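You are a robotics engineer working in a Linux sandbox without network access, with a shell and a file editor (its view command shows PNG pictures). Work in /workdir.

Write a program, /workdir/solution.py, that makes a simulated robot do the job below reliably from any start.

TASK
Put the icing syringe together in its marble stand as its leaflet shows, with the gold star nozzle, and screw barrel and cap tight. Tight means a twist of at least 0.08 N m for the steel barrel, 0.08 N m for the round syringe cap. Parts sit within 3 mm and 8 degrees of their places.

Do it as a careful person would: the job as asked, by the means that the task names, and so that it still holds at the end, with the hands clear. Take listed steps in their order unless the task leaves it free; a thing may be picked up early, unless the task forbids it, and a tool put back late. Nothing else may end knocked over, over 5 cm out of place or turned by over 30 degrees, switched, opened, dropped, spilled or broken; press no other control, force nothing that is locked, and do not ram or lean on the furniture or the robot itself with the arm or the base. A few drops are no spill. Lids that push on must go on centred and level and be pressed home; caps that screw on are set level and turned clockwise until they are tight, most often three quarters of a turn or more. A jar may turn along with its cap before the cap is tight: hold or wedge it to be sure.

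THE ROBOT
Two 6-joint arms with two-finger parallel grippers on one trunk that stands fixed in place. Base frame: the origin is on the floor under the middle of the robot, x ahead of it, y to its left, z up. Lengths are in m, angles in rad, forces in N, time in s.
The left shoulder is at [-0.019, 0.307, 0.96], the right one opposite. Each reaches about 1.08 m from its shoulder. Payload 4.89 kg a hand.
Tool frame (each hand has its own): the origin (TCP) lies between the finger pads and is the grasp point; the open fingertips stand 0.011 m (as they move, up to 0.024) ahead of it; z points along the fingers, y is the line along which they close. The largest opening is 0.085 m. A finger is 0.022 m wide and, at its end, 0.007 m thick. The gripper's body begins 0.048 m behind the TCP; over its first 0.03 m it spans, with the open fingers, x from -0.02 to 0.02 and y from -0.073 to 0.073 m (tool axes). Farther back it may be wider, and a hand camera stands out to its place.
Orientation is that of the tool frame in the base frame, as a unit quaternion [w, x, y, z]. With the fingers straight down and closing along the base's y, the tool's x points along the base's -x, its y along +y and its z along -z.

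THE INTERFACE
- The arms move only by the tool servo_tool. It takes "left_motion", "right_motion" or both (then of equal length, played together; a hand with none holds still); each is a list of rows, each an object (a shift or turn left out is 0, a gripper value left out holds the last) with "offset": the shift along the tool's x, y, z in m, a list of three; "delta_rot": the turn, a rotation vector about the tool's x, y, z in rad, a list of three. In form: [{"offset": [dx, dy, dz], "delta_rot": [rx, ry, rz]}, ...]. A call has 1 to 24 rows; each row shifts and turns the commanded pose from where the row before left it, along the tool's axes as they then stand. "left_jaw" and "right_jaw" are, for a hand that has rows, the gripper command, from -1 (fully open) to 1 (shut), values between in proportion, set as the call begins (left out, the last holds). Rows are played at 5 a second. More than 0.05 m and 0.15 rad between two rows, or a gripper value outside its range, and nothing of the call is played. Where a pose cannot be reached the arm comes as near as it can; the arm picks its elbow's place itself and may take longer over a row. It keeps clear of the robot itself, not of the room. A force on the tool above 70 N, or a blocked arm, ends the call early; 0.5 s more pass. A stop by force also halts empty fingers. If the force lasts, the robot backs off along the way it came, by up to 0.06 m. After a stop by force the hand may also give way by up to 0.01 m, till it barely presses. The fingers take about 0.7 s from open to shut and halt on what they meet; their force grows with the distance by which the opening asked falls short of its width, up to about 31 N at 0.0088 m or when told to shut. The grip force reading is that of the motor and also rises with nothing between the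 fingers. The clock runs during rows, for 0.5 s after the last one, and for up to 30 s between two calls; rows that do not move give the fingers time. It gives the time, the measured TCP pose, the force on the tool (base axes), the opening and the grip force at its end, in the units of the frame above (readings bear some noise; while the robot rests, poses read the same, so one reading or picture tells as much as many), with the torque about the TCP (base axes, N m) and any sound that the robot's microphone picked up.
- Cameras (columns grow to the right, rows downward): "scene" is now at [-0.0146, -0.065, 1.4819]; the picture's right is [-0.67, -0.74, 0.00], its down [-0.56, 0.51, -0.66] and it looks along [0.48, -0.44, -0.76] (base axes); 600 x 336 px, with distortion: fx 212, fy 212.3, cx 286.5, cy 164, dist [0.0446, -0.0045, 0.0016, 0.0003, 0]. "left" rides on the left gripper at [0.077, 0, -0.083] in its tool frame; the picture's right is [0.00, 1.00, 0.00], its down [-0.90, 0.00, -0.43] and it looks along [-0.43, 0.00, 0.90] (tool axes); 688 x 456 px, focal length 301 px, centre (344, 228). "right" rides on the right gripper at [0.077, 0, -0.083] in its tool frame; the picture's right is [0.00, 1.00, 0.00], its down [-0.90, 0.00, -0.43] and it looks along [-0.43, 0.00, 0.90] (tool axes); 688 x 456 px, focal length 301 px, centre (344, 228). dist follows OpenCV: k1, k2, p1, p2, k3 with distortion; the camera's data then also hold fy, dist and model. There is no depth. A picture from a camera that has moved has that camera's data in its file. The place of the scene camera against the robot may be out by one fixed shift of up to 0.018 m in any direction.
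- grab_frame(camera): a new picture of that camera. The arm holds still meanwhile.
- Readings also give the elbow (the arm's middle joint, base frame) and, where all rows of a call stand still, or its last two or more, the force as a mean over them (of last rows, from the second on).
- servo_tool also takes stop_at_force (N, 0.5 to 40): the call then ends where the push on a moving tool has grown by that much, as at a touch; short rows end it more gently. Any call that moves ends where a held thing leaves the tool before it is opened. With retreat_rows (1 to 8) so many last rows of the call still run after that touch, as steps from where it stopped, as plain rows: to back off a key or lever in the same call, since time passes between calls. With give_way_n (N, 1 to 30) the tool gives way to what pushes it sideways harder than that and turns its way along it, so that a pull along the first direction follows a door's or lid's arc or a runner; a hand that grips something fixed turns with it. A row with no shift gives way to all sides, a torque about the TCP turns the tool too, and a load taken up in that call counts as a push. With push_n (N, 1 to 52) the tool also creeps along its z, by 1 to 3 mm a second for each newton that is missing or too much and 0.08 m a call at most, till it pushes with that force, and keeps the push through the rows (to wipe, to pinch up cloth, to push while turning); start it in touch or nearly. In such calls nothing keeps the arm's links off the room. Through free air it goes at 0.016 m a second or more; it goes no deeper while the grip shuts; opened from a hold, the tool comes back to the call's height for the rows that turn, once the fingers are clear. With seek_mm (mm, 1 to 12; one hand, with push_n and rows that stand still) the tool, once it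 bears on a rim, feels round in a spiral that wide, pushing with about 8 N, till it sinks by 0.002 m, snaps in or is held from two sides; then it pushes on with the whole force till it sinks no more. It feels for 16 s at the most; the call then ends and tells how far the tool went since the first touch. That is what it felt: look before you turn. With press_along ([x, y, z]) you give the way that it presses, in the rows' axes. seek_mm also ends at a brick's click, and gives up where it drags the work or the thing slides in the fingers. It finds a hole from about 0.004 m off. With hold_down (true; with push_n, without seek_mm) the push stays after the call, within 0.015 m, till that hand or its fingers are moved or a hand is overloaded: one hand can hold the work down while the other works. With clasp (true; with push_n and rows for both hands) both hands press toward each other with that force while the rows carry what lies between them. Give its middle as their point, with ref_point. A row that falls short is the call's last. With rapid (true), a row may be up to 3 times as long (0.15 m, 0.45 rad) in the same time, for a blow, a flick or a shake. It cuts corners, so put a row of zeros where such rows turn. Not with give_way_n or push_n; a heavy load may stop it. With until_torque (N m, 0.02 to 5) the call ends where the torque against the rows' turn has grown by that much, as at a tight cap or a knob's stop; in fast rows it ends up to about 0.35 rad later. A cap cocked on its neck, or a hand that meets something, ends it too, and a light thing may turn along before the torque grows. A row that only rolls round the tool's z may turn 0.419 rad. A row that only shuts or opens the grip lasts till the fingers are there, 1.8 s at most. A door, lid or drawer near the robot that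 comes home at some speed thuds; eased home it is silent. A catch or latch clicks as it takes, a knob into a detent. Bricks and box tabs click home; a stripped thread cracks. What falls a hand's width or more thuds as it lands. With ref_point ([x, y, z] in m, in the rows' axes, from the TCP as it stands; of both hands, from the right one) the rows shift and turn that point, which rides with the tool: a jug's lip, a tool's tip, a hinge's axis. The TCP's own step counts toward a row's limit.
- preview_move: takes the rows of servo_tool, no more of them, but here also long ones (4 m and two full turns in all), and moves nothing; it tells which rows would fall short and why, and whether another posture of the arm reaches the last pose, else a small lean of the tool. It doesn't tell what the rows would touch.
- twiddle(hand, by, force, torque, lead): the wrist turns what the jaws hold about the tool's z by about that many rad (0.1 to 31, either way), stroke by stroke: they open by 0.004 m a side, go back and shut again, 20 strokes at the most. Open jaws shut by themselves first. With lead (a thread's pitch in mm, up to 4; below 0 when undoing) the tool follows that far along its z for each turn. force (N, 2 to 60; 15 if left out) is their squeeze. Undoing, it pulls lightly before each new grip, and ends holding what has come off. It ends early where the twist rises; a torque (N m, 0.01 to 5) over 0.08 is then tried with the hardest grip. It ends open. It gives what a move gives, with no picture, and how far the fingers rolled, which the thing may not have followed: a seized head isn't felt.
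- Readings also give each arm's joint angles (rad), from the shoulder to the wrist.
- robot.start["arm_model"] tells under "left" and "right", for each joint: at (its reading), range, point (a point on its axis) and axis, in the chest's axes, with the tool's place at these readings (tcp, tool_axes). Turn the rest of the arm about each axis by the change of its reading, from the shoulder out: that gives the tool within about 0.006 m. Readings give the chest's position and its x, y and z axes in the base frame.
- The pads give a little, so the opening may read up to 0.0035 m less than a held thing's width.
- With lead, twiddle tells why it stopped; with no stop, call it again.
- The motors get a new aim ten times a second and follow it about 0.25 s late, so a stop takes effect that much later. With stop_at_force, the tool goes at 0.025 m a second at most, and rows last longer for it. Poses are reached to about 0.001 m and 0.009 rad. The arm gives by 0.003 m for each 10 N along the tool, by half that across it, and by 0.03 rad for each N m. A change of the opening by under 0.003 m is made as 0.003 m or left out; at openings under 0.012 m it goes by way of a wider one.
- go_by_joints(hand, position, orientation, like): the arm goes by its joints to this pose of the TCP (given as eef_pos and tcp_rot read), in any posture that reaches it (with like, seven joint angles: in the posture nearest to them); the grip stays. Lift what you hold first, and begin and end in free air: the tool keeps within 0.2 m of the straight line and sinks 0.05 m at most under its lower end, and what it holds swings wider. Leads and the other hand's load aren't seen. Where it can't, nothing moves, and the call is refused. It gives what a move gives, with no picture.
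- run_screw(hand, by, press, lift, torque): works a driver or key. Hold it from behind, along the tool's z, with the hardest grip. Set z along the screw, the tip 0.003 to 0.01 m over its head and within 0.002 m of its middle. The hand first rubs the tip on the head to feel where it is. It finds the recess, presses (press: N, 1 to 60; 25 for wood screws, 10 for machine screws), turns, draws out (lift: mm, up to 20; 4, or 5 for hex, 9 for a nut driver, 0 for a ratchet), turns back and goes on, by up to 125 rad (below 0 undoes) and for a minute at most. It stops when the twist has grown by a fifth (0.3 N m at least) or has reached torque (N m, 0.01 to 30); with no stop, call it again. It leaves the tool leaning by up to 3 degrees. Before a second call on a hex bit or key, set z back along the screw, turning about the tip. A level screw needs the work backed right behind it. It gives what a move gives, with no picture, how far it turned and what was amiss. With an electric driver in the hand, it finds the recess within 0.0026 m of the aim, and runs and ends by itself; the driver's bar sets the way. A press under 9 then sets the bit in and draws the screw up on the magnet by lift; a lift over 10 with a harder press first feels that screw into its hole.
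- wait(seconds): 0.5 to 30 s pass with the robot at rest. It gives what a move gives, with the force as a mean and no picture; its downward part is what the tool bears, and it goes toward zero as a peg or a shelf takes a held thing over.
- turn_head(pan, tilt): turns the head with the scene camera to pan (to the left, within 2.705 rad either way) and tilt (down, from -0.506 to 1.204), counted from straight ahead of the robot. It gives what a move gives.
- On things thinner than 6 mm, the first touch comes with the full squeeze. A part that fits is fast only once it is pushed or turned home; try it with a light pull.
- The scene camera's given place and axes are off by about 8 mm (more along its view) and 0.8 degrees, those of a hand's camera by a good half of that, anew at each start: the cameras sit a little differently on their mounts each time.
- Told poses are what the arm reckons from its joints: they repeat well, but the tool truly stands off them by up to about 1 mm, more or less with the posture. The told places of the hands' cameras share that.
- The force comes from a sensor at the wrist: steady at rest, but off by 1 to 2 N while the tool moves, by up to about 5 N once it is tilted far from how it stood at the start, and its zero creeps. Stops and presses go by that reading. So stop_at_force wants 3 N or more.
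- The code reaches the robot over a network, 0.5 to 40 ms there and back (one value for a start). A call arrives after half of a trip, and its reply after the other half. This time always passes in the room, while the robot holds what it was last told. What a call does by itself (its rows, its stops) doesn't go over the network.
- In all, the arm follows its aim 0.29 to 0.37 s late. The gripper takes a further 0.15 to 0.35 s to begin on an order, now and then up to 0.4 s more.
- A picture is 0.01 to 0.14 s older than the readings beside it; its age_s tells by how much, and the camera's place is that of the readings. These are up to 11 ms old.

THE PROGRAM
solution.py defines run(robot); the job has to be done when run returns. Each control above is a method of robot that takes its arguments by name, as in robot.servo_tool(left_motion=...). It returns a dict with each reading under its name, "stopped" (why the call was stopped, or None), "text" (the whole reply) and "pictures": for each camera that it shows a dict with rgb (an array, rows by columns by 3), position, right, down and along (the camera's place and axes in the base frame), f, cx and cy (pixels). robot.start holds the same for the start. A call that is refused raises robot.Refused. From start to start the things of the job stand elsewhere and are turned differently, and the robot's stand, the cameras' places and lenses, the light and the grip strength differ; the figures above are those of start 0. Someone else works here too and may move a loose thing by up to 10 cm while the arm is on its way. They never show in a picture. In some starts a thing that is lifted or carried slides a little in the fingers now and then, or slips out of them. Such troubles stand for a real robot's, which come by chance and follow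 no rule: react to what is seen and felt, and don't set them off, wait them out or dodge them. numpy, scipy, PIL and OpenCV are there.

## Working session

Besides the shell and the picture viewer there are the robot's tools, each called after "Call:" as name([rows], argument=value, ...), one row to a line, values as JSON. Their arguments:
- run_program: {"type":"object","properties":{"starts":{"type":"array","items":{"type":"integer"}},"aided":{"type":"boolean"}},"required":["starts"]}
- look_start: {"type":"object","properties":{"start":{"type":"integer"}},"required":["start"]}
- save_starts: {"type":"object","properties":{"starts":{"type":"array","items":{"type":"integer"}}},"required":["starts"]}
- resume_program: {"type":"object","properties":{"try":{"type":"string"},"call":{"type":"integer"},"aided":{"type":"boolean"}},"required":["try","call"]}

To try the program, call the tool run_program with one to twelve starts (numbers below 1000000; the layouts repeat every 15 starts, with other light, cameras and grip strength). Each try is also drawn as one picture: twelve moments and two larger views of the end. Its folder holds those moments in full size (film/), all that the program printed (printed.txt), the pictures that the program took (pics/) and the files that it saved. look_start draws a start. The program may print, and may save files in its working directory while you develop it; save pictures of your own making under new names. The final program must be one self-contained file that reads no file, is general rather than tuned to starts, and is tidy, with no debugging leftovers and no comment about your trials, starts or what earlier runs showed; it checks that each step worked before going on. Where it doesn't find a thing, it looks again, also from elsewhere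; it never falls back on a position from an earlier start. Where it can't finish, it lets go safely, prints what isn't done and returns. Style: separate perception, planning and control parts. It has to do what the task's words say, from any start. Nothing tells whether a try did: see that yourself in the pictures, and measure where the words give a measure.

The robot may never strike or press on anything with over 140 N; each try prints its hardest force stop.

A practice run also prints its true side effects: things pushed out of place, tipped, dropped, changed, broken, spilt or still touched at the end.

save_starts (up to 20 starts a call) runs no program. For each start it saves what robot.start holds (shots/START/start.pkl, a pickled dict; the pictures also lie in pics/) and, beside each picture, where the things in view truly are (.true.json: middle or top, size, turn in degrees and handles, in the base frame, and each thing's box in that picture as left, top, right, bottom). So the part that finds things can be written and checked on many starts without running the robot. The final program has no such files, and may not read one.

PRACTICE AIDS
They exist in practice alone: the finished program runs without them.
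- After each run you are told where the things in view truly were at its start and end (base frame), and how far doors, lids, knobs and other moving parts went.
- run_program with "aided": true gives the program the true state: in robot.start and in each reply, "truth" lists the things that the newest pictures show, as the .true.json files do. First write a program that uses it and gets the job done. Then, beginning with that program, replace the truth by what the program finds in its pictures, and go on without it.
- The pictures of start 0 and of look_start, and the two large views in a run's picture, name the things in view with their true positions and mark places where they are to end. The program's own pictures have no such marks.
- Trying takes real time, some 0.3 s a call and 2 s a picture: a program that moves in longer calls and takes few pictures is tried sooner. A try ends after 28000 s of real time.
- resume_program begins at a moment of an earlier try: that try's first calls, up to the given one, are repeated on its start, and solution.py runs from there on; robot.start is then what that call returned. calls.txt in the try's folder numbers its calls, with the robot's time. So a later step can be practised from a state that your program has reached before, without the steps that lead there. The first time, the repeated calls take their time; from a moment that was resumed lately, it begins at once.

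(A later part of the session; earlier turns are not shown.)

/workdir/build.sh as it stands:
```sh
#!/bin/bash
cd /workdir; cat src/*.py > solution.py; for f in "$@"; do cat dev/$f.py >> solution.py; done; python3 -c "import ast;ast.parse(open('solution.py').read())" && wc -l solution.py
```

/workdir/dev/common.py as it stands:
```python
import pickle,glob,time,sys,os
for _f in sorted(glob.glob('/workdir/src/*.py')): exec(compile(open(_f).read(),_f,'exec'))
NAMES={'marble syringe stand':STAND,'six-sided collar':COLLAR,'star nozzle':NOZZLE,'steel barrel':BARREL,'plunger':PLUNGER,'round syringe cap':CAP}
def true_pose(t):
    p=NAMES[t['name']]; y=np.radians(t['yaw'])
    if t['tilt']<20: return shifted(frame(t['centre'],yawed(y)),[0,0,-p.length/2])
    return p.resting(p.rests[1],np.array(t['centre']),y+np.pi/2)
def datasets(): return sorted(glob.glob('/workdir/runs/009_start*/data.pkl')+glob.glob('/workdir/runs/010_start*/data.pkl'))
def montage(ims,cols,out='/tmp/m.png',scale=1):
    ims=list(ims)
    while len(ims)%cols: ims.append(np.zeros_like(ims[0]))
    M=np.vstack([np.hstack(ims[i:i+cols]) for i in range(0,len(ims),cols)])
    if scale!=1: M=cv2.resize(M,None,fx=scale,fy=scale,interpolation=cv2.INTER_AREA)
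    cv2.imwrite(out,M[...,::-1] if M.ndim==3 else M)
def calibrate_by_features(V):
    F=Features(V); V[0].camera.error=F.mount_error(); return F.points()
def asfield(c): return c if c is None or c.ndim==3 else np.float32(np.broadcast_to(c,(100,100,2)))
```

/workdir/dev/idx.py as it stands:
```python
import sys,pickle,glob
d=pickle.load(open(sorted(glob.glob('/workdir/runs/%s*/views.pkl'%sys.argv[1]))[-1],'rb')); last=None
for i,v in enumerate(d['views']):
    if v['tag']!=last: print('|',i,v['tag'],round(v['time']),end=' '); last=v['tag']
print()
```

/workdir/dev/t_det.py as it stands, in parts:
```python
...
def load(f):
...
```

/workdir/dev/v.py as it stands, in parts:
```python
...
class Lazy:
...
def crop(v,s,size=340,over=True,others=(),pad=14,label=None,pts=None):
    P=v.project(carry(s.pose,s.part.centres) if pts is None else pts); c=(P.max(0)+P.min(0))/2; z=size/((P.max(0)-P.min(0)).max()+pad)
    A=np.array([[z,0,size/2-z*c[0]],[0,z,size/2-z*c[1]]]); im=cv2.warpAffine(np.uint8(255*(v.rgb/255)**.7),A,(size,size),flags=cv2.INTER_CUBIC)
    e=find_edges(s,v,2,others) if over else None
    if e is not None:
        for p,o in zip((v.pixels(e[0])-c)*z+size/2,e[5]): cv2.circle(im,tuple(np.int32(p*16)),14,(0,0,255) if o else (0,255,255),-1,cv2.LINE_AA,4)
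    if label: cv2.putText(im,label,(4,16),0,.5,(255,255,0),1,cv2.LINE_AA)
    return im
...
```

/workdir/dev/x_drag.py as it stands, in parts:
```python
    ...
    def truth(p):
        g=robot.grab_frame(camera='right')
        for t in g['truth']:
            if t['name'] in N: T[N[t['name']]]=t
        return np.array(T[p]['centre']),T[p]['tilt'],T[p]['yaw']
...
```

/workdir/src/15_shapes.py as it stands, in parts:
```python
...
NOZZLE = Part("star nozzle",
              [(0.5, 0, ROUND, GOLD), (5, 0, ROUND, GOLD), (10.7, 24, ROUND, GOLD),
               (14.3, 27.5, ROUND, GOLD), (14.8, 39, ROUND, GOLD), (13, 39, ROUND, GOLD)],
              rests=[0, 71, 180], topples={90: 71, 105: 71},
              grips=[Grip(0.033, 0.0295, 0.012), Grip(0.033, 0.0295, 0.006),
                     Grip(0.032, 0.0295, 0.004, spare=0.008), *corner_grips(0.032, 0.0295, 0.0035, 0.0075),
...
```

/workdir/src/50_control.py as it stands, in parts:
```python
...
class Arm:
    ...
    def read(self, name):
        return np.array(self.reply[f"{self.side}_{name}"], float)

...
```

Call:
run_program(starts=[158,159,160,161,162,163,164,165], aided=true)

```text
start 158: the program ran to its end; ended at 974 s after 533 calls; force stops 0; side effects: none; picture: runs/040_start158/film.png
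truly, at the start (base frame, m): marble syringe stand middle [0.755, -0.04, 0.765], turned 133.0 degrees; six-sided collar middle [0.631, -0.017, 0.754], turned -138.0 degrees; star nozzle middle [0.863, -0.164, 0.759], turned 135.0 degrees; plunger middle [0.854, 0.122, 0.809], turned -117.0 degrees; steel barrel middle [0.71, -0.177, 0.762], turned 110.0 degrees; round syringe cap middle [0.91, -0.086, 0.749], turned 81.0 degrees; plain nozzle middle [0.704, 0.124, 0.767], turned -45.0 degrees; nozzle block middle [0.682, 0.103, 0.758], turned -45.0 degrees
truly, at the end (base frame, m): marble syringe stand middle [0.755, -0.04, 0.765], turned 133.0 degrees; six-sided collar middle [0.755, -0.04, 0.79], turned -110.0 degrees; plunger middle [0.756, -0.04, 0.86], turned -105.0 degrees; steel barrel middle [0.755, -0.04, 0.833], turned 61.0 degrees; round syringe cap middle [0.755, -0.04, 0.881], turned -157.0 degrees; plain nozzle middle [0.704, 0.124, 0.767], turned -45.0 degrees; nozzle block middle [0.682, 0.103, 0.758], turned -45.0 degrees; icing syringe leaflet middle [0.996, 0.183, 0.873], turned -43.0 degrees; hulled strawberry middle [0.917, -0.315, 0.761], turned 165.0 degrees; hulled strawberry middle [0.874, -0.357, 0.761], turned -45.0 degrees
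Looking again: forced drop of the collar.
Looking again: forced drop of the star nozzle.
Looking again: forced drop of the barrel.
Looking again: forced drop of the plunger.
The syringe is assembled; barrel and cap are tight.

start 159: the program ran to its end; ended at 790 s after 414 calls; force stops 0; side effects: none; picture: runs/040_start159/film.png
truly, at the start (base frame, m): marble syringe stand middle [0.833, -0.052, 0.765], turned -64.0 degrees; six-sided collar middle [0.67, -0.248, 0.754], turned -69.0 degrees; star nozzle middle [0.838, -0.224, 0.759], turned 60.0 degrees; plunger middle [0.783, -0.185, 0.809], turned -113.0 degrees; steel barrel middle [0.755, -0.334, 0.762], turned -81.0 degrees; round syringe cap middle [0.575, -0.088, 0.749], turned -111.0 degrees; plain nozzle middle [0.704, 0.053, 0.767], turned -45.0 degrees; nozzle block middle [0.682, 0.032, 0.758], turned -45.0 degrees
truly, at the end (base frame, m): marble syringe stand middle [0.833, -0.052, 0.765], turned -64.0 degrees; six-sided collar middle [0.833, -0.052, 0.79], turned -67.0 degrees; star nozzle middle [0.834, -0.051, 0.771], turned -11.0 degrees; plunger middle [0.833, -0.052, 0.86], turned -109.0 degrees; steel barrel middle [0.833, -0.052, 0.833], turned 2.0 degrees; round syringe cap middle [0.833, -0.052, 0.881], turned 41.0 degrees; plain nozzle middle [0.704, 0.053, 0.767], turned -45.0 degrees; icing syringe leaflet middle [1.007, 0.073, 0.873], turned -46.0 degrees; nozzle block middle [0.682, 0.032, 0.758], turned -45.0 degrees
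Looking again: forced drop of the collar.
Looking again: the barrel is no longer where it was.
Looking again: the barrel slipped out of the fingers.
Looking again: forced drop of the cap.
The syringe is assembled; barrel and cap are tight.

start 160: the program ran to its end; ended at 919 s after 512 calls; force stops 0; side effects: none; picture: runs/040_start160/film.png
truly, at the start (base frame, m): marble syringe stand middle [0.785, -0.047, 0.765], turned 132.0 degrees; six-sided collar middle [0.533, -0.041, 0.754], turned 76.0 degrees; star nozzle middle [0.626, -0.1, 0.759], turned -89.0 degrees; plunger middle [0.611, -0.006, 0.809], turned 141.0 degrees; steel barrel middle [0.746, -0.229, 0.762], turned 56.0 degrees; round syringe cap middle [0.889, -0.144, 0.749], turned -16.0 degrees; plain nozzle middle [0.668, 0.159, 0.767], turned -45.0 degrees; nozzle block middle [0.647, 0.138, 0.758], turned -45.0 degrees; icing syringe leaflet middle [0.913, 0.176, 0.873], turned -47.0 degrees; hulled strawberry middle [0.839, -0.322, 0.761], turned -45.0 degrees
truly, at the end (base frame, m): marble syringe stand middle [0.785, -0.047, 0.765], turned 132.0 degrees; six-sided collar middle [0.785, -0.047, 0.79], turned 69.0 degrees; star nozzle middle [0.785, -0.046, 0.771], turned 8.0 degrees; plunger middle [0.785, -0.047, 0.86], turned 139.0 degrees; steel barrel middle [0.785, -0.047, 0.833], turned 105.0 degrees; round syringe cap middle [0.785, -0.047, 0.881], turned 137.0 degrees; icing syringe leaflet middle [0.913, 0.176, 0.873], turned -47.0 degrees; plain nozzle middle [0.668, 0.159, 0.767], turned -45.0 degrees; nozzle block middle [0.647, 0.138, 0.758], turned -45.0 degrees; hulled strawberry middle [0.881, -0.28, 0.761], turned 166.0 degrees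; small red velvet cake middle [1.029, -0.222, 0.787], turned -45.0 degrees; hulled strawberry middle [0.839, -0.322, 0.761], turned -45.0 degrees; hulled strawberry middle [0.919, -0.318, 0.761], turned -125.0 degrees; strawberry plate middle [0.898, -0.339, 0.744], turned -45.0 degrees; hulled strawberry middle [0.877, -0.36, 0.761], turned 25.0 degrees
Looking again: forced drop of the star nozzle.
Looking again: forced drop of the barrel.
Looking again: forced drop of the plunger.
Looking again: forced drop of the cap.
Looking again: the cap slipped out of the fingers.
The syringe is assembled; barrel and cap are tight.

start 161: the program ran to its end; ended at 495 s after 305 calls; force stops 0; side effects: none; picture: runs/040_start161/film.png
truly, at the start (base frame, m): marble syringe stand middle [0.746, -0.053, 0.765], turned 66.0 degrees; six-sided collar middle [0.558, 0.01, 0.754], turned 45.0 degrees; star nozzle middle [0.621, -0.094, 0.759], turned -22.0 degrees; plunger middle [0.885, -0.016, 0.809], turned -95.0 degrees; steel barrel middle [0.849, -0.213, 0.762], turned -25.0 degrees; round syringe cap middle [0.918, -0.114, 0.749], turned -54.0 degrees; plain nozzle middle [0.704, 0.124, 0.767], turned -45.0 degrees; nozzle block middle [0.682, 0.103, 0.758], turned -45.0 degrees; hulled strawberry middle [0.874, -0.358, 0.761], turned -45.0 degrees; hulled strawberry middle [0.912, -0.396, 0.761], turned 25.0 degrees; hulled strawberry middle [0.916, -0.315, 0.761], turned 165.0 degrees
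truly, at the end (base frame, m): marble syringe stand middle [0.746, -0.053, 0.765], turned 66.0 degrees; six-sided collar middle [0.746, -0.053, 0.79], turned 67.0 degrees; star nozzle middle [0.744, -0.053, 0.791], turned -28.0 degrees; plunger middle [0.885, -0.016, 0.809], turned -95.0 degrees; steel barrel middle [0.849, -0.213, 0.762], turned -25.0 degrees; round syringe cap middle [0.918, -0.114, 0.749], turned -54.0 degrees; plain nozzle middle [0.704, 0.124, 0.767], turned -45.0 degrees; nozzle block middle [0.682, 0.103, 0.758], turned -45.0 degrees; icing syringe leaflet middle [1.023, 0.106, 0.873], turned -42.0 degrees; hulled strawberry middle [0.916, -0.315, 0.761], turned 165.0 degrees
Looking again: forced drop of the star nozzle.
Looking again: there is no way to take the star nozzle.
Looking again: there is no way to take the star nozzle.
Looking again: there is no way to take the star nozzle.
Looking again: there is no way to take the star nozzle.
Looking again: there is no way to take the star nozzle.
Giving up: there is no way to take the star nozzle.
Not done: star nozzle, barrel, plunger, cap.

start 162: the program ran to its end; ended at 606 s after 328 calls; force stops 0; side effects: none; picture: runs/040_start162/film.png
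truly, at the start (base frame, m): marble syringe stand middle [0.629, -0.519, 0.765], turned -155.0 degrees; six-sided collar middle [0.637, -0.4, 0.754], turned -89.0 degrees; star nozzle middle [0.514, -0.348, 0.759], turned -157.0 degrees; plunger middle [0.68, -0.668, 0.809], turned -174.0 degrees; steel barrel middle [0.469, -0.497, 0.762], turned 109.0 degrees; round syringe cap middle [0.505, -0.663, 0.749], turned 129.0 degrees; hulled strawberry middle [0.465, -0.771, 0.761], turned -90.0 degrees; hulled strawberry middle [0.525, -0.771, 0.761], turned 120.0 degrees; hulled strawberry middle [0.465, -0.825, 0.761], turned -20.0 degrees; hulled strawberry middle [0.525, -0.825, 0.761], turned -170.0 degrees; strawberry plate middle [0.495, -0.825, 0.744], turned -90.0 degrees; hulled strawberry middle [0.465, -0.879, 0.761], turned 50.0 degrees; hulled strawberry middle [0.525, -0.879, 0.761], turned -100.0 degrees; plain nozzle middle [0.685, -0.31, 0.767], turned -90.0 degrees; nozzle block middle [0.655, -0.31, 0.758], turned -90.0 degrees; small red velvet cake middle [0.67, -0.835, 0.787], turned -90.0 degrees
truly, at the end (base frame, m): marble syringe stand middle [0.63, -0.519, 0.765], turned -156.0 degrees; six-sided collar middle [0.63, -0.519, 0.79], turned -159.0 degrees; star nozzle middle [0.63, -0.519, 0.771], turned 158.0 degrees; plunger middle [0.63, -0.519, 0.86], turned 177.0 degrees; steel barrel middle [0.63, -0.519, 0.833], turned -41.0 degrees; round syringe cap middle [0.63, -0.519, 0.881], turned -32.0 degrees; icing syringe leaflet middle [0.874, -0.563, 0.873], turned -87.0 degrees; plain nozzle middle [0.685, -0.31, 0.767], turned -90.0 degrees; nozzle block middle [0.655, -0.31, 0.758], turned -90.0 degrees; hulled strawberry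 middle [0.525, -0.771, 0.761], turned 120.0 degrees; small red velvet cake middle [0.67, -0.835, 0.787], turned -90.0 degrees; hulled strawberry middle [0.465, -0.771, 0.761], turned -90.0 degrees; hulled strawberry middle [0.525, -0.825, 0.761], turned -170.0 degrees; strawberry plate middle [0.495, -0.825, 0.744], turned -90.0 degrees; hulled strawberry middle [0.465, -0.825, 0.761], turned -20.0 degrees
Looking again: the fingers touched something beside the collar.
Looking again: forced drop of the star nozzle.
The syringe is assembled; barrel and cap are tight.

start 163: the program ran to its end; ended at 634 s after 342 calls; force stops 0; side effects: none; picture: runs/040_start163/film.png
truly, at the start (base frame, m): marble syringe stand middle [0.863, -0.164, 0.765], turned 41.0 degrees; six-sided collar middle [0.518, -0.04, 0.754], turned 89.0 degrees; star nozzle middle [0.627, -0.041, 0.759], turned -17.0 degrees; plunger middle [0.725, -0.288, 0.809], turned 74.0 degrees; steel barrel middle [0.725, -0.125, 0.762], turned -167.0 degrees; round syringe cap middle [0.655, -0.219, 0.749], turned 152.0 degrees; plain nozzle middle [0.633, 0.124, 0.767], turned -45.0 degrees; nozzle block middle [0.612, 0.103, 0.758], turned -45.0 degrees; hulled strawberry middle [0.803, -0.357, 0.761], turned -45.0 degrees; icing syringe leaflet middle [0.931, 0.107, 0.873], turned -31.0 degrees; hulled strawberry middle [0.842, -0.396, 0.761], turned 25.0 degrees; hulled strawberry middle [0.846, -0.315, 0.761], turned 165.0 degrees; strawberry plate middle [0.863, -0.374, 0.744], turned -45.0 degrees; hulled strawberry middle [0.884, -0.353, 0.761], turned -125.0 degrees; hulled strawberry middle [0.88, -0.434, 0.761], turned 95.0 degrees
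truly, at the end (base frame, m): marble syringe stand middle [0.863, -0.164, 0.765], turned 41.0 degrees; six-sided collar middle [0.863, -0.164, 0.79], turned 38.0 degrees; star nozzle middle [0.863, -0.163, 0.771], turned -14.0 degrees; plunger middle [0.862, -0.163, 0.86], turned 4.0 degrees; steel barrel middle [0.863, -0.164, 0.833], turned 160.0 degrees; round syringe cap middle [0.863, -0.164, 0.881], turned -30.0 degrees; hulled strawberry middle [0.846, -0.315, 0.761], turned 165.0 degrees; small red velvet cake middle [0.994, -0.258, 0.787], turned -45.0 degrees; hulled strawberry middle [0.803, -0.357, 0.761], turned -45.0 degrees; hulled strawberry middle [0.884, -0.353, 0.761], turned -125.0 degrees; icing syringe leaflet middle [0.931, 0.107, 0.873], turned -31.0 degrees; hulled strawberry middle [0.842, -0.396, 0.761], turned 25.0 degrees; strawberry plate middle [0.863, -0.374, 0.744], turned -45.0 degrees; hulled strawberry middle [0.922, -0.391, 0.761], turned -55.0 degrees; hulled strawberry middle [0.88, -0.434, 0.761], turned 95.0 degrees; plain nozzle middle [0.633, 0.124, 0.767], turned -45.0 degrees
Looking again: forced drop of the barrel.
Looking again: forced drop of the plunger.
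The syringe is assembled; barrel and cap are tight.

start 164: the program ran to its end; ended at 884 s after 490 calls; force stops 0; side effects: none; picture: runs/040_start164/film.png
truly, at the start (base frame, m): marble syringe stand middle [0.763, 0.063, 0.765], turned -4.0 degrees; six-sided collar middle [0.541, 0.054, 0.754], turned -113.0 degrees; star nozzle middle [0.66, -0.096, 0.759], turned -178.0 degrees; plunger middle [0.593, 0.0, 0.809], turned -30.0 degrees; steel barrel middle [0.967, -0.068, 0.762], turned -60.0 degrees; round syringe cap middle [0.747, -0.193, 0.749], turned 83.0 degrees; plain nozzle middle [0.704, 0.194, 0.767], turned -45.0 degrees; nozzle block middle [0.682, 0.173, 0.758], turned -45.0 degrees; hulled strawberry middle [0.874, -0.287, 0.761], turned -45.0 degrees; hulled strawberry middle [0.916, -0.245, 0.761], turned 165.0 degrees; hulled strawberry middle [0.912, -0.325, 0.761], turned 25.0 degrees
truly, at the end (base frame, m): marble syringe stand middle [0.763, 0.063, 0.765], turned -5.0 degrees; six-sided collar middle [0.763, 0.063, 0.79], turned -128.0 degrees; star nozzle middle [0.763, 0.062, 0.771], turned -160.0 degrees; plunger middle [0.763, 0.063, 0.86], turned -41.0 degrees; steel barrel middle [0.763, 0.063, 0.833], turned -151.0 degrees; round syringe cap middle [0.763, 0.063, 0.881], turned -130.0 degrees; plain nozzle middle [0.704, 0.194, 0.767], turned -45.0 degrees; nozzle block middle [0.682, 0.173, 0.758], turned -45.0 degrees; icing syringe leaflet middle [1.029, 0.153, 0.873], turned -45.0 degrees
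Looking again: forced drop of the star nozzle.
Looking again: the barrel is no longer where it was.
Looking again: forced drop of the barrel.
Looking again: forced drop of the plunger.
Looking again: forced drop of the cap.
The syringe is assembled; barrel and cap are tight.

start 165: the program ran to its end; ended at 909 s after 489 calls; force stops 0; side effects: none; picture: runs/040_start165/film.png
truly, at the start (base frame, m): marble syringe stand middle [0.597, -0.551, 0.765], turned -5.0 degrees; six-sided collar middle [0.568, -0.368, 0.754], turned 111.0 degrees; star nozzle middle [0.455, -0.335, 0.759], turned 81.0 degrees; plunger middle [0.737, -0.519, 0.809], turned -121.0 degrees; steel barrel middle [0.509, -0.447, 0.762], turned -180.0 degrees; round syringe cap middle [0.699, -0.665, 0.749], turned -60.0 degrees; hulled strawberry middle [0.515, -0.771, 0.761], turned -90.0 degrees; hulled strawberry middle [0.575, -0.771, 0.761], turned 120.0 degrees; hulled strawberry middle [0.515, -0.825, 0.761], turned -20.0 degrees; hulled strawberry middle [0.575, -0.825, 0.761], turned -170.0 degrees; strawberry plate middle [0.545, -0.825, 0.744], turned -90.0 degrees; hulled strawberry middle [0.515, -0.879, 0.761], turned 50.0 degrees; hulled strawberry middle [0.575, -0.879, 0.761], turned -100.0 degrees
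truly, at the end (base frame, m): marble syringe stand middle [0.597, -0.551, 0.765], turned -5.0 degrees; six-sided collar middle [0.597, -0.551, 0.79], turned 51.0 degrees; star nozzle middle [0.598, -0.551, 0.771], turned -166.0 degrees; plunger middle [0.597, -0.55, 0.86], turned 24.0 degrees; steel barrel middle [0.597, -0.551, 0.833], turned 22.0 degrees; round syringe cap middle [0.597, -0.551, 0.881], turned 81.0 degrees; hulled strawberry middle [0.575, -0.771, 0.761], turned 120.0 degrees; hulled strawberry middle [0.515, -0.771, 0.761], turned -90.0 degrees; plain nozzle middle [0.735, -0.31, 0.767], turned -90.0 degrees; nozzle block middle [0.705, -0.31, 0.758], turned -90.0 degrees; small red velvet cake middle [0.72, -0.835, 0.787], turned -90.0 degrees; hulled strawberry middle [0.515, -0.825, 0.761], turned -20.0 degrees; icing syringe leaflet middle [0.947, -0.524, 0.873], turned -75.0 degrees; strawberry plate middle [0.545, -0.825, 0.744], turned -90.0 degrees; hulled strawberry middle [0.515, -0.879, 0.761], turned 50.0 degrees
Looking again: the star nozzle is no longer where it was.
Looking again: forced drop of the star nozzle.
Looking again: forced drop of the barrel.
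Looking again: forced drop of the plunger.
Looking again: forced drop of the cap.
The syringe is assembled; barrel and cap are tight.
```

```bash
cd /workdir && ./build.sh >/dev/null; grep -vE "PREVIEW|servo" runs/040_start161/log.txt | sed -n '/FORCED/,$p' | head -12 | cut -c1-170; python3 dev/idx.py 040_start161 | cut -c1-300; cat > /tmp/a.py <<'EOF'
exec(open('/workdir/dev/v.py').read().split("if __name__")[0])
L=Lazy('040_start161'); idx=[i for i in range(len(L)) if 'advance' in L.raw[i]['tag']][:3]; print(idx)
V=[L[i] for i in idx]; print([v.truth.get(NOZZLE) for v in V][-1])
c=np.array([0.746,-0.053,0.795]); pts=c+np.array(list(itertools.product((-.028,.028),(-.028,.028),(-.01,.01))))
cv2.imwrite('/tmp/m.png',np.hstack([crop(v,None,300,False,pts=pts) for v in V])[...,::-1])
EOF
python3 /tmp/a.py
```

```text
 106.4 FORCED DROP star nozzle u 0.90 [725.6, -60.6, 861.1]
 106.4 MISHAP in transfer star nozzle forced drop of the star nozzle TRUE [0.744, -0.053, 0.791] 72
 137.1 assembly survey  | and 0.92 [0.0, -1.6, -0.0] | lar 0.51 [0.5, -1.3, -0.0]
 137.1 inseat star nozzle 8 0.44 off [3.2, 1.8, -1.3] tilt 0.00 err [5.7, 0.5, -20.8] 72
 137.1 identify 8 | rel 0.74 t90 [0.5, -2.2, -0.1] T90 | ger 0.83 t0 [-0.2, -2.0, -0.0] T0 | cap 0.94 t0 [-0.3, -2.1, 0.5] T0 | zle 0.71 t71L [0.1, -1.7, 0.5] T72
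 137.1 survey cam [-2.5, 5.6, 2.4, 0.4, 11.8, -4.8] stand [0.0, -1.6, -0.0] cpu 29.66
 167.8 closer star nozzle 0.66 t72 [0.0, -1.3, 0.6] 72
 167.8 MISHAP in shove star nozzle there is no way to take the star nozzle TRUE [0.744, -0.053, 0.791] 72
 200.9 assembly survey  | and 0.90 [-0.1, -1.5, -0.0] | lar 0.55 [0.4, -1.3, -0.0]
 200.9 inseat star nozzle 8 0.45 off [2.3, 2.0, -1.9] tilt 0.00 err [4.7, 0.8, -21.4] 72
 200.9 identify 8 | rel 0.76 t89 [0.3, -2.2, -0.1] T90 | ger 0.85 t0 [-0.4, -2.0, 0.0] T0 | cap 0.92 t0 [-0.4, -2.1, 0.5] T0 | zle 0.55 t73L [8.0, 9.5, 2.6] T72
 200.9 survey cam [-2.5, 5.6, 2.4, 0.4, 11.8, -4.8] stand [-0.1, -1.5, -0.0] cpu 46.21
| 0 find_work  7 | 1 survey  12 | 11 pick collar 56 | 14 transfer collar 68 | 15 inspect collar 82 | 17 pick star nozzle 94 | 20 survey  118 | 28 advance star nozzle 155 | 31 survey  182 | 39 advance star nozzle 218 | 42 survey  246 | 50 advance star nozzle 281 | 53 survey  309 | 61 advance star noz
[28, 29, 30]
{'name': 'star nozzle', 'centre': [0.744, -0.053, 0.791], 'size': [0.03, 0.03, 0.039], 'yaw': -28.0, 'tilt': 72, 'foot_top_z': [0.767, 0.815]}
```

View /tmp/m.png

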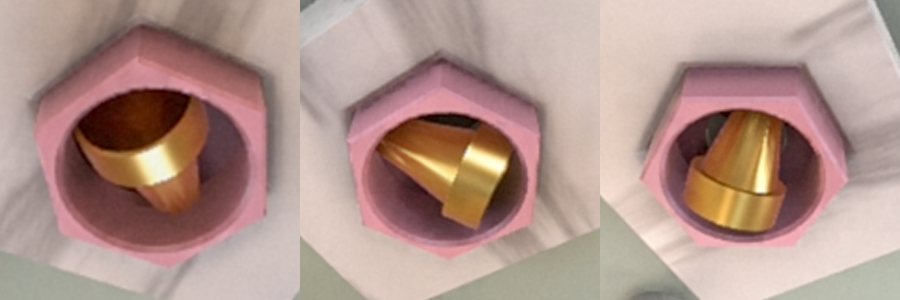

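```bash
cd /workdir && ./build.sh && cp solution.py old/solution_041.py && grep -n -i -E "truth|open\(|pickle|debug|todo|trial|development" solution.py; awk 'length>120' solution.py | wc -l; python3 dev/lint.py | tail -3; sed -n '/def identify/,/def stand_is_there/p' solution.py
```

```text
2022 solution.py
0
unused {'run'}
unused methods []
unread attrs set()
    def identify(self, volume):
        """Finds the stand with what sits in it, then the loose parts."""
        earlier = self.seen
        self.seen = {part: earlier[part] for part in [STAND, *self.done] if part in earlier}
        if not self.seen or not self.stand_is_there(volume.views):
            stand = detect(STAND, volume, [], TABLE_Z)
            if stand is None or stand.score < LEAST_SCORE[STAND]:
                self.seen = {}
                return
            self.seen = {part: Sighting(part, shifted(stand.pose, (part.seat - part.thread) * UP))
                         for part in [STAND, *self.done]}
        for part in self.to_do:
            if not self.accept(self.search(part, volume)) and part in earlier and part is not self.to_do[0]:
                self.seen[part] = earlier[part]  # Still to be kept clear of; it is measured before it is taken.
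        if self.to_do and self.fixtures is not self.empty:
            part = self.to_do[0]  # Only this one has been handled, so it may be in its seat or on any other thing.
            self.accept(likeliest([self.seen.get(part), self.sight_in_seat(part, volume.views),
                                   self.search(part, volume, fallen=True)]))

    def search(self, part, volume, fallen=False):
        others = self.others(part)
        return detect(part, volume, others, height_map(self.grid, self.fixtures, others)[::2, ::2], fallen)

    def accept(self, sighting):
        """Notes the sighting if the pictures bear it out well enough. Tells whether they do."""
        if sighting is None or sighting.score < LEAST_SCORE[sighting.part]:
            return False
        self.seen[sighting.part] = sighting
        return True

    def stand_is_there(self, views):
```

Call:
run_program(starts=[170,171,172,173,174,175,176,177])

```text
start 170: the program ran to its end; ended at 604 s after 326 calls; force stops 0; side effects: none; picture: runs/041_start170/film.png
truly, at the start (base frame, m): marble syringe stand middle [0.567, -0.481, 0.765], turned 175.0 degrees; six-sided collar middle [0.429, -0.379, 0.754], turned 151.0 degrees; star nozzle middle [0.535, -0.374, 0.759], turned -85.0 degrees; plunger middle [0.72, -0.669, 0.809], turned 23.0 degrees; steel barrel middle [0.423, -0.559, 0.762], turned -61.0 degrees; round syringe cap middle [0.52, -0.635, 0.749], turned 180.0 degrees; hulled strawberry middle [0.465, -0.821, 0.761], turned -90.0 degrees; hulled strawberry middle [0.465, -0.875, 0.761], turned -20.0 degrees; hulled strawberry middle [0.465, -0.929, 0.761], turned 50.0 degrees; hulled strawberry middle [0.525, -0.821, 0.761], turned 120.0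 degrees; strawberry plate middle [0.495, -0.875, 0.744], turned -90.0 degrees; hulled strawberry middle [0.525, -0.875, 0.761], turned -170.0 degrees; hulled strawberry middle [0.525, -0.929, 0.761], turned -100.0 degrees; small red velvet cake middle [0.67, -0.885, 0.787], turned -90.0 degrees
truly, at the end (base frame, m): marble syringe stand middle [0.509, -0.479, 0.765], turned 178.0 degrees; six-sided collar middle [0.509, -0.479, 0.79], turned 175.0 degrees; star nozzle middle [0.509, -0.478, 0.771], turned -151.0 degrees; plunger middle [0.508, -0.479, 0.86], turned 16.0 degrees; steel barrel middle [0.509, -0.479, 0.833], turned -54.0 degrees; round syringe cap middle [0.509, -0.479, 0.881], turned 6.0 degrees; plain nozzle middle [0.685, -0.36, 0.767], turned -90.0 degrees; nozzle block middle [0.655, -0.36, 0.758], turned -90.0 degrees; icing syringe leaflet middle [0.894, -0.563, 0.873], turned -91.0 degrees
Looking again: the stand is no longer where it was.
Looking again: the plunger slipped out of the fingers.
The syringe is assembled; barrel and cap are tight.

start 171: the program ran to its end; ended at 571 s after 317 calls; force stops 0; side effects: none; picture: runs/041_start171/film.png
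truly, at the start (base frame, m): marble syringe stand middle [0.784, 0.032, 0.765], turned 148.0 degrees; six-sided collar middle [0.612, 0.021, 0.754], turned 41.0 degrees; star nozzle middle [0.737, 0.135, 0.759], turned 131.0 degrees; plunger middle [0.902, -0.177, 0.809], turned -169.0 degrees; steel barrel middle [0.668, -0.073, 0.762], turned -6.0 degrees; round syringe cap middle [0.503, 0.033, 0.749], turned 11.0 degrees; plain nozzle middle [0.668, 0.159, 0.767], turned -45.0 degrees; hulled strawberry middle [0.839, -0.322, 0.761], turned -45.0 degrees; nozzle block middle [0.647, 0.138, 0.758], turned -45.0 degrees; hulled strawberry middle [0.881, -0.28, 0.761], turned 165.0 degrees; hulled strawberry middle [0.877, -0.361, 0.761], turned 25.0 degrees; hulled strawberry middle [0.919, -0.318, 0.761], turned -125.0 degrees; strawberry plate middle [0.898, -0.339, 0.744], turned -45.0 degrees; hulled strawberry middle [0.915, -0.399, 0.761], turned 95.0 degrees; hulled strawberry middle [0.957, -0.356, 0.761], turned -55.0 degrees
truly, at the end (base frame, m): marble syringe stand middle [0.84, 0.035, 0.765], turned 149.0 degrees; six-sided collar middle [0.84, 0.035, 0.79], turned 146.0 degrees; plunger middle [0.84, 0.034, 0.86], turned -120.0 degrees; steel barrel middle [0.84, 0.035, 0.833], turned -17.0 degrees; round syringe cap middle [0.84, 0.035, 0.881], turned -146.0 degrees; icing syringe leaflet middle [0.928, 0.178, 0.873], turned -41.0 degrees; plain nozzle middle [0.668, 0.159, 0.767], turned -45.0 degrees; nozzle block middle [0.647, 0.138, 0.758], turned -45.0 degrees
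Looking again: the stand is no longer where it was.
The syringe is assembled; barrel and cap are tight.

start 172: the program ran to its end; ended at 431 s after 231 calls; force stops 0; side effects: none; picture: runs/041_start172/film.png
truly, at the start (base frame, m): marble syringe stand middle [0.846, -0.17, 0.765], turned 114.0 degrees; six-sided collar middle [0.618, -0.01, 0.754], turned -71.0 degrees; star nozzle middle [0.611, 0.107, 0.759], turned 128.0 degrees; plunger middle [0.871, -0.005, 0.809], turned -96.0 degrees; steel barrel middle [0.85, 0.133, 0.762], turned 125.0 degrees; round syringe cap middle [0.742, -0.056, 0.749], turned 120.0 degrees; plain nozzle middle [0.739, 0.159, 0.767], turned -45.0 degrees; nozzle block middle [0.718, 0.138, 0.758], turned -45.0 degrees; hulled strawberry middle [0.909, -0.322, 0.761], turned -45.0 degrees; hulled strawberry middle [0.952, -0.28, 0.761], turned 165.0 degrees; hulled strawberry middle [0.948, -0.361, 0.761], turned 25.0 degrees
truly, at the end (base frame, m): marble syringe stand middle [0.846, -0.171, 0.765], turned 114.0 degrees; six-sided collar middle [0.846, -0.17, 0.79], turned -68.0 degrees; star nozzle middle [0.847, -0.171, 0.771], turned 129.0 degrees; plunger middle [0.847, -0.171, 0.86], turned -83.0 degrees; steel barrel middle [0.846, -0.17, 0.833], turned 109.0 degrees; round syringe cap middle [0.846, -0.17, 0.881], turned -69.0 degrees; hulled strawberry middle [0.952, -0.28, 0.761], turned 165.0 degrees; hulled strawberry middle [0.909, -0.322, 0.761], turned -45.0 degrees; hulled strawberry middle [0.99, -0.318, 0.761], turned -125.0 degrees; hulled strawberry middle [0.948, -0.361, 0.761], turned 25.0 degrees; strawberry plate middle [0.969, -0.339, 0.744], turned -45.0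 degrees; small red velvet cake middle [1.1, -0.223, 0.787], turned -45.0 degrees; hulled strawberry middle [1.028, -0.356, 0.761], turned -55.0 degrees; hulled strawberry middle [0.986, -0.399, 0.761], turned 95.0 degrees; plain nozzle middle [0.739, 0.159, 0.767], turned -45.0 degrees; nozzle block middle [0.718, 0.138, 0.758], turned -45.0 degrees
The syringe is assembled; barrel and cap are tight.

start 173: the program ran to its end; ended at 502 s after 252 calls; force stops 0; side effects: none; picture: runs/041_start173/film.png
truly, at the start (base frame, m): marble syringe stand middle [0.755, -0.04, 0.765], turned 133.0 degrees; six-sided collar middle [0.631, -0.017, 0.754], turned -138.0 degrees; star nozzle middle [0.863, -0.164, 0.759], turned 135.0 degrees; plunger middle [0.854, 0.122, 0.809], turned -117.0 degrees; steel barrel middle [0.71, -0.177, 0.762], turned 110.0 degrees; round syringe cap middle [0.91, -0.086, 0.749], turned 81.0 degrees; plain nozzle middle [0.704, 0.124, 0.767], turned -45.0 degrees; nozzle block middle [0.682, 0.103, 0.758], turned -45.0 degrees; hulled strawberry middle [0.874, -0.357, 0.761], turned -45.0 degrees; hulled strawberry middle [0.917, -0.315, 0.761], turned 165.0 degrees; hulled strawberry middle [0.912, -0.396, 0.761], turned 25.0 degrees
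truly, at the end (base frame, m): marble syringe stand middle [0.755, -0.04, 0.765], turned 133.0 degrees; six-sided collar middle [0.755, -0.04, 0.79], turned -109.0 degrees; star nozzle middle [0.755, -0.039, 0.771], turned 132.0 degrees; plunger middle [0.755, -0.04, 0.86], turned -111.0 degrees; steel barrel middle [0.755, -0.04, 0.833], turned 115.0 degrees; round syringe cap middle [0.755, -0.04, 0.881], turned -84.0 degrees; plain nozzle middle [0.704, 0.124, 0.767], turned -45.0 degrees; nozzle block middle [0.682, 0.103, 0.758], turned -45.0 degrees; icing syringe leaflet middle [0.996, 0.183, 0.873], turned -43.0 degrees; hulled strawberry middle [0.917, -0.315, 0.761], turned 165.0 degrees; hulled strawberry middle [0.874, -0.357, 0.761], turned -45.0 degrees; small red velvet cake middle [1.064, -0.258, 0.787], turned -45.0 degrees
The syringe is assembled; barrel and cap are tight.

start 174: the program ran to its end; ended at 520 s after 280 calls; force stops 0; side effects: none; picture: runs/041_start174/film.png
truly, at the start (base frame, m): marble syringe stand middle [0.833, -0.052, 0.765], turned -64.0 degrees; six-sided collar middle [0.67, -0.248, 0.754], turned -69.0 degrees; star nozzle middle [0.838, -0.224, 0.759], turned 60.0 degrees; plunger middle [0.783, -0.186, 0.809], turned -113.0 degrees; steel barrel middle [0.755, -0.334, 0.762], turned -81.0 degrees; round syringe cap middle [0.575, -0.088, 0.749], turned -111.0 degrees; plain nozzle middle [0.704, 0.053, 0.767], turned -45.0 degrees; nozzle block middle [0.682, 0.032, 0.758], turned -45.0 degrees; icing syringe leaflet middle [1.007, 0.073, 0.873], turned -46.0 degrees
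truly, at the end (base frame, m): marble syringe stand middle [0.833, -0.052, 0.765], turned -64.0 degrees; six-sided collar middle [0.833, -0.052, 0.79], turned -67.0 degrees; star nozzle middle [0.833, -0.053, 0.771], turned -4.0 degrees; plunger middle [0.833, -0.053, 0.86], turned -120.0 degrees; steel barrel middle [0.833, -0.052, 0.833], turned -6.0 degrees; round syringe cap middle [0.833, -0.052, 0.881], turned 48.0 degrees; plain nozzle middle [0.704, 0.053, 0.767], turned -45.0 degrees; icing syringe leaflet middle [1.007, 0.073, 0.873], turned -46.0 degrees; nozzle block middle [0.682, 0.032, 0.758], turned -45.0 degrees
Looking again: the collar is no longer where it was.
The syringe is assembled; barrel and cap are tight.

start 175: the program ran to its end; ended at 503 s after 250 calls; force stops 0; side effects: none; picture: runs/041_start175/film.png
truly, at the start (base frame, m): marble syringe stand middle [0.785, -0.047, 0.765], turned 132.0 degrees; six-sided collar middle [0.533, -0.041, 0.754], turned 76.0 degrees; star nozzle middle [0.626, -0.1, 0.759], turned -89.0 degrees; plunger middle [0.611, -0.006, 0.809], turned 141.0 degrees; steel barrel middle [0.746, -0.229, 0.762], turned 56.0 degrees; round syringe cap middle [0.889, -0.144, 0.749], turned -16.0 degrees; plain nozzle middle [0.668, 0.159, 0.767], turned -45.0 degrees; nozzle block middle [0.647, 0.138, 0.758], turned -45.0 degrees; hulled strawberry middle [0.839, -0.322, 0.761], turned -45.0 degrees; hulled strawberry middle [0.877, -0.36, 0.761], turned 25.0 degrees; hulled strawberry middle [0.881, -0.28, 0.761], turned 165.0 degrees; strawberry plate middle [0.898, -0.339, 0.744], turned -45.0 degrees; hulled strawberry middle [0.915, -0.398, 0.761], turned 95.0 degrees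; hulled strawberry middle [0.919, -0.318, 0.761], turned -125.0 degrees; icing syringe leaflet middle [0.913, 0.176, 0.873], turned -47.0 degrees; hulled strawberry middle [0.958, -0.356, 0.761], turned -55.0 degrees
truly, at the end (base frame, m): marble syringe stand middle [0.785, -0.047, 0.765], turned 132.0 degrees; six-sided collar middle [0.785, -0.047, 0.79], turned 69.0 degrees; star nozzle middle [0.785, -0.047, 0.771], turned -97.0 degrees; plunger middle [0.785, -0.047, 0.86], turned 131.0 degrees; steel barrel middle [0.785, -0.047, 0.833], turned 23.0 degrees; round syringe cap middle [0.785, -0.047, 0.881], turned 179.0 degrees; icing syringe leaflet middle [0.913, 0.176, 0.873], turned -47.0 degrees; plain nozzle middle [0.668, 0.159, 0.767], turned -45.0 degrees; nozzle block middle [0.647, 0.138, 0.758], turned -45.0 degrees; hulled strawberry middle [0.881, -0.28, 0.761], turned 165.0 degrees; small red velvet cake middle [1.029, -0.222, 0.787], turned -45.0 degrees; hulled strawberry middle [0.839, -0.322, 0.761], turned -45.0 degrees; hulled strawberry middle [0.919, -0.318, 0.761], turned -125.0 degrees; strawberry plate middle [0.898, -0.339, 0.744], turned -45.0 degrees; hulled strawberry middle [0.877, -0.36, 0.761], turned 25.0 degrees
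The syringe is assembled; barrel and cap are tight.

start 176: the program ran to its end; ended at 481 s after 254 calls; force stops 0; side effects: none; picture: runs/041_start176/film.png
truly, at the start (base frame, m): marble syringe stand middle [0.746, -0.052, 0.765], turned 66.0 degrees; six-sided collar middle [0.558, 0.01, 0.754], turned 45.0 degrees; star nozzle middle [0.622, -0.093, 0.759], turned -22.0 degrees; plunger middle [0.885, -0.016, 0.809], turned -95.0 degrees; steel barrel middle [0.849, -0.213, 0.762], turned -25.0 degrees; round syringe cap middle [0.918, -0.114, 0.749], turned -54.0 degrees; plain nozzle middle [0.704, 0.124, 0.767], turned -45.0 degrees; nozzle block middle [0.682, 0.103, 0.758], turned -45.0 degrees; hulled strawberry middle [0.874, -0.357, 0.761], turned -45.0 degrees
truly, at the end (base frame, m): marble syringe stand middle [0.746, -0.052, 0.765], turned 66.0 degrees; six-sided collar middle [0.746, -0.052, 0.79], turned 64.0 degrees; star nozzle middle [0.746, -0.053, 0.771], turned -6.0 degrees; plunger middle [0.746, -0.052, 0.86], turned -79.0 degrees; steel barrel middle [0.746, -0.052, 0.833], turned -25.0 degrees; round syringe cap middle [0.746, -0.052, 0.881], turned 120.0 degrees; plain nozzle middle [0.704, 0.124, 0.767], turned -45.0 degrees; nozzle block middle [0.682, 0.103, 0.758], turned -45.0 degrees; icing syringe leaflet middle [1.023, 0.106, 0.873], turned -42.0 degrees; hulled strawberry middle [0.917, -0.315, 0.761], turned 165.0 degrees; hulled strawberry middle [0.874, -0.357, 0.761], turned -45.0 degrees
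The syringe is assembled; barrel and cap are tight.

start 177: the program ran to its end; ended at 523 s after 286 calls; force stops 0; side effects: none; picture: runs/041_start177/film.png
truly, at the start (base frame, m): marble syringe stand middle [0.629, -0.519, 0.765], turned -155.0 degrees; six-sided collar middle [0.637, -0.4, 0.754], turned -89.0 degrees; star nozzle middle [0.514, -0.348, 0.759], turned -157.0 degrees; plunger middle [0.68, -0.668, 0.809], turned -174.0 degrees; steel barrel middle [0.469, -0.497, 0.762], turned 109.0 degrees; round syringe cap middle [0.505, -0.663, 0.749], turned 129.0 degrees; nozzle block middle [0.655, -0.31, 0.758], turned -90.0 degrees; plain nozzle middle [0.685, -0.31, 0.767], turned -90.0 degrees; hulled strawberry middle [0.465, -0.771, 0.761], turned -90.0 degrees; hulled strawberry middle [0.525, -0.771, 0.761], turned 120.0 degrees; hulled strawberry middle [0.465, -0.825, 0.761], turned -20.0 degrees; hulled strawberry middle [0.525, -0.825, 0.761], turned -170.0 degrees
truly, at the end (base frame, m): marble syringe stand middle [0.629, -0.519, 0.765], turned -155.0 degrees; six-sided collar middle [0.629, -0.519, 0.79], turned 22.0 degrees; star nozzle middle [0.63, -0.518, 0.771], turned -161.0 degrees; plunger middle [0.629, -0.519, 0.86], turned -173.0 degrees; steel barrel middle [0.629, -0.519, 0.833], turned -37.0 degrees; round syringe cap middle [0.629, -0.519, 0.881], turned -88.0 degrees; icing syringe leaflet middle [0.874, -0.563, 0.873], turned -87.0 degrees; plain nozzle middle [0.685, -0.31, 0.767], turned -90.0 degrees; nozzle block middle [0.655, -0.31, 0.758], turned -90.0 degrees; hulled strawberry middle [0.525, -0.771, 0.761], turned 120.0 degrees; small red velvet cake middle [0.67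, -0.835, 0.787], turned -90.0 degrees; hulled strawberry middle [0.465, -0.771, 0.761], turned -90.0 degrees; hulled strawberry middle [0.525, -0.825, 0.761], turned -170.0 degrees
Looking again: the cap is no longer where it was.
The syringe is assembled; barrel and cap are tight.
```

```bash
cd /workdir; python3 - <<'EOF'
import glob,json,cv2,numpy as np
fs=sorted(glob.glob('/workdir/runs/041_start171/pics/*.png')); c=np.array([0.84,0.035,0.80]); ims=[]
for f in fs:
    try: j=json.load(open(f[:-4]+'.json'))
    except Exception: continue
    R=np.array([j[k] for k in('right','down','along')]); p=R@(c-np.array(j['position']))
    if not 0.1<p[2]<0.27 or 'scene' in f: continue
    u=np.array([j['cx'],j['cy']])+j['f']*p[:2]/p[2]
    if not(40<u[0]<648 and 30<u[1]<426): continue
    z=150/(j['f']*0.1/p[2]); A=np.array([[z,0,75-z*u[0]],[0,z,75-z*u[1]]])
    im=cv2.warpAffine(cv2.imread(f),A,(150,150),flags=cv2.INTER_CUBIC); cv2.putText(im,f.split('/')[-1][:3],(2,14),0,.5,(0,255,255),1); ims.append(im)
ims=ims[:21]; ims+=[ims[0]*0]*(-len(ims)%7)
cv2.imwrite('/tmp/m.png',np.vstack([np.hstack(ims[i:i+7]) for i in range(0,len(ims),7)])); print(len(ims))
EOF
```

```text
21
```

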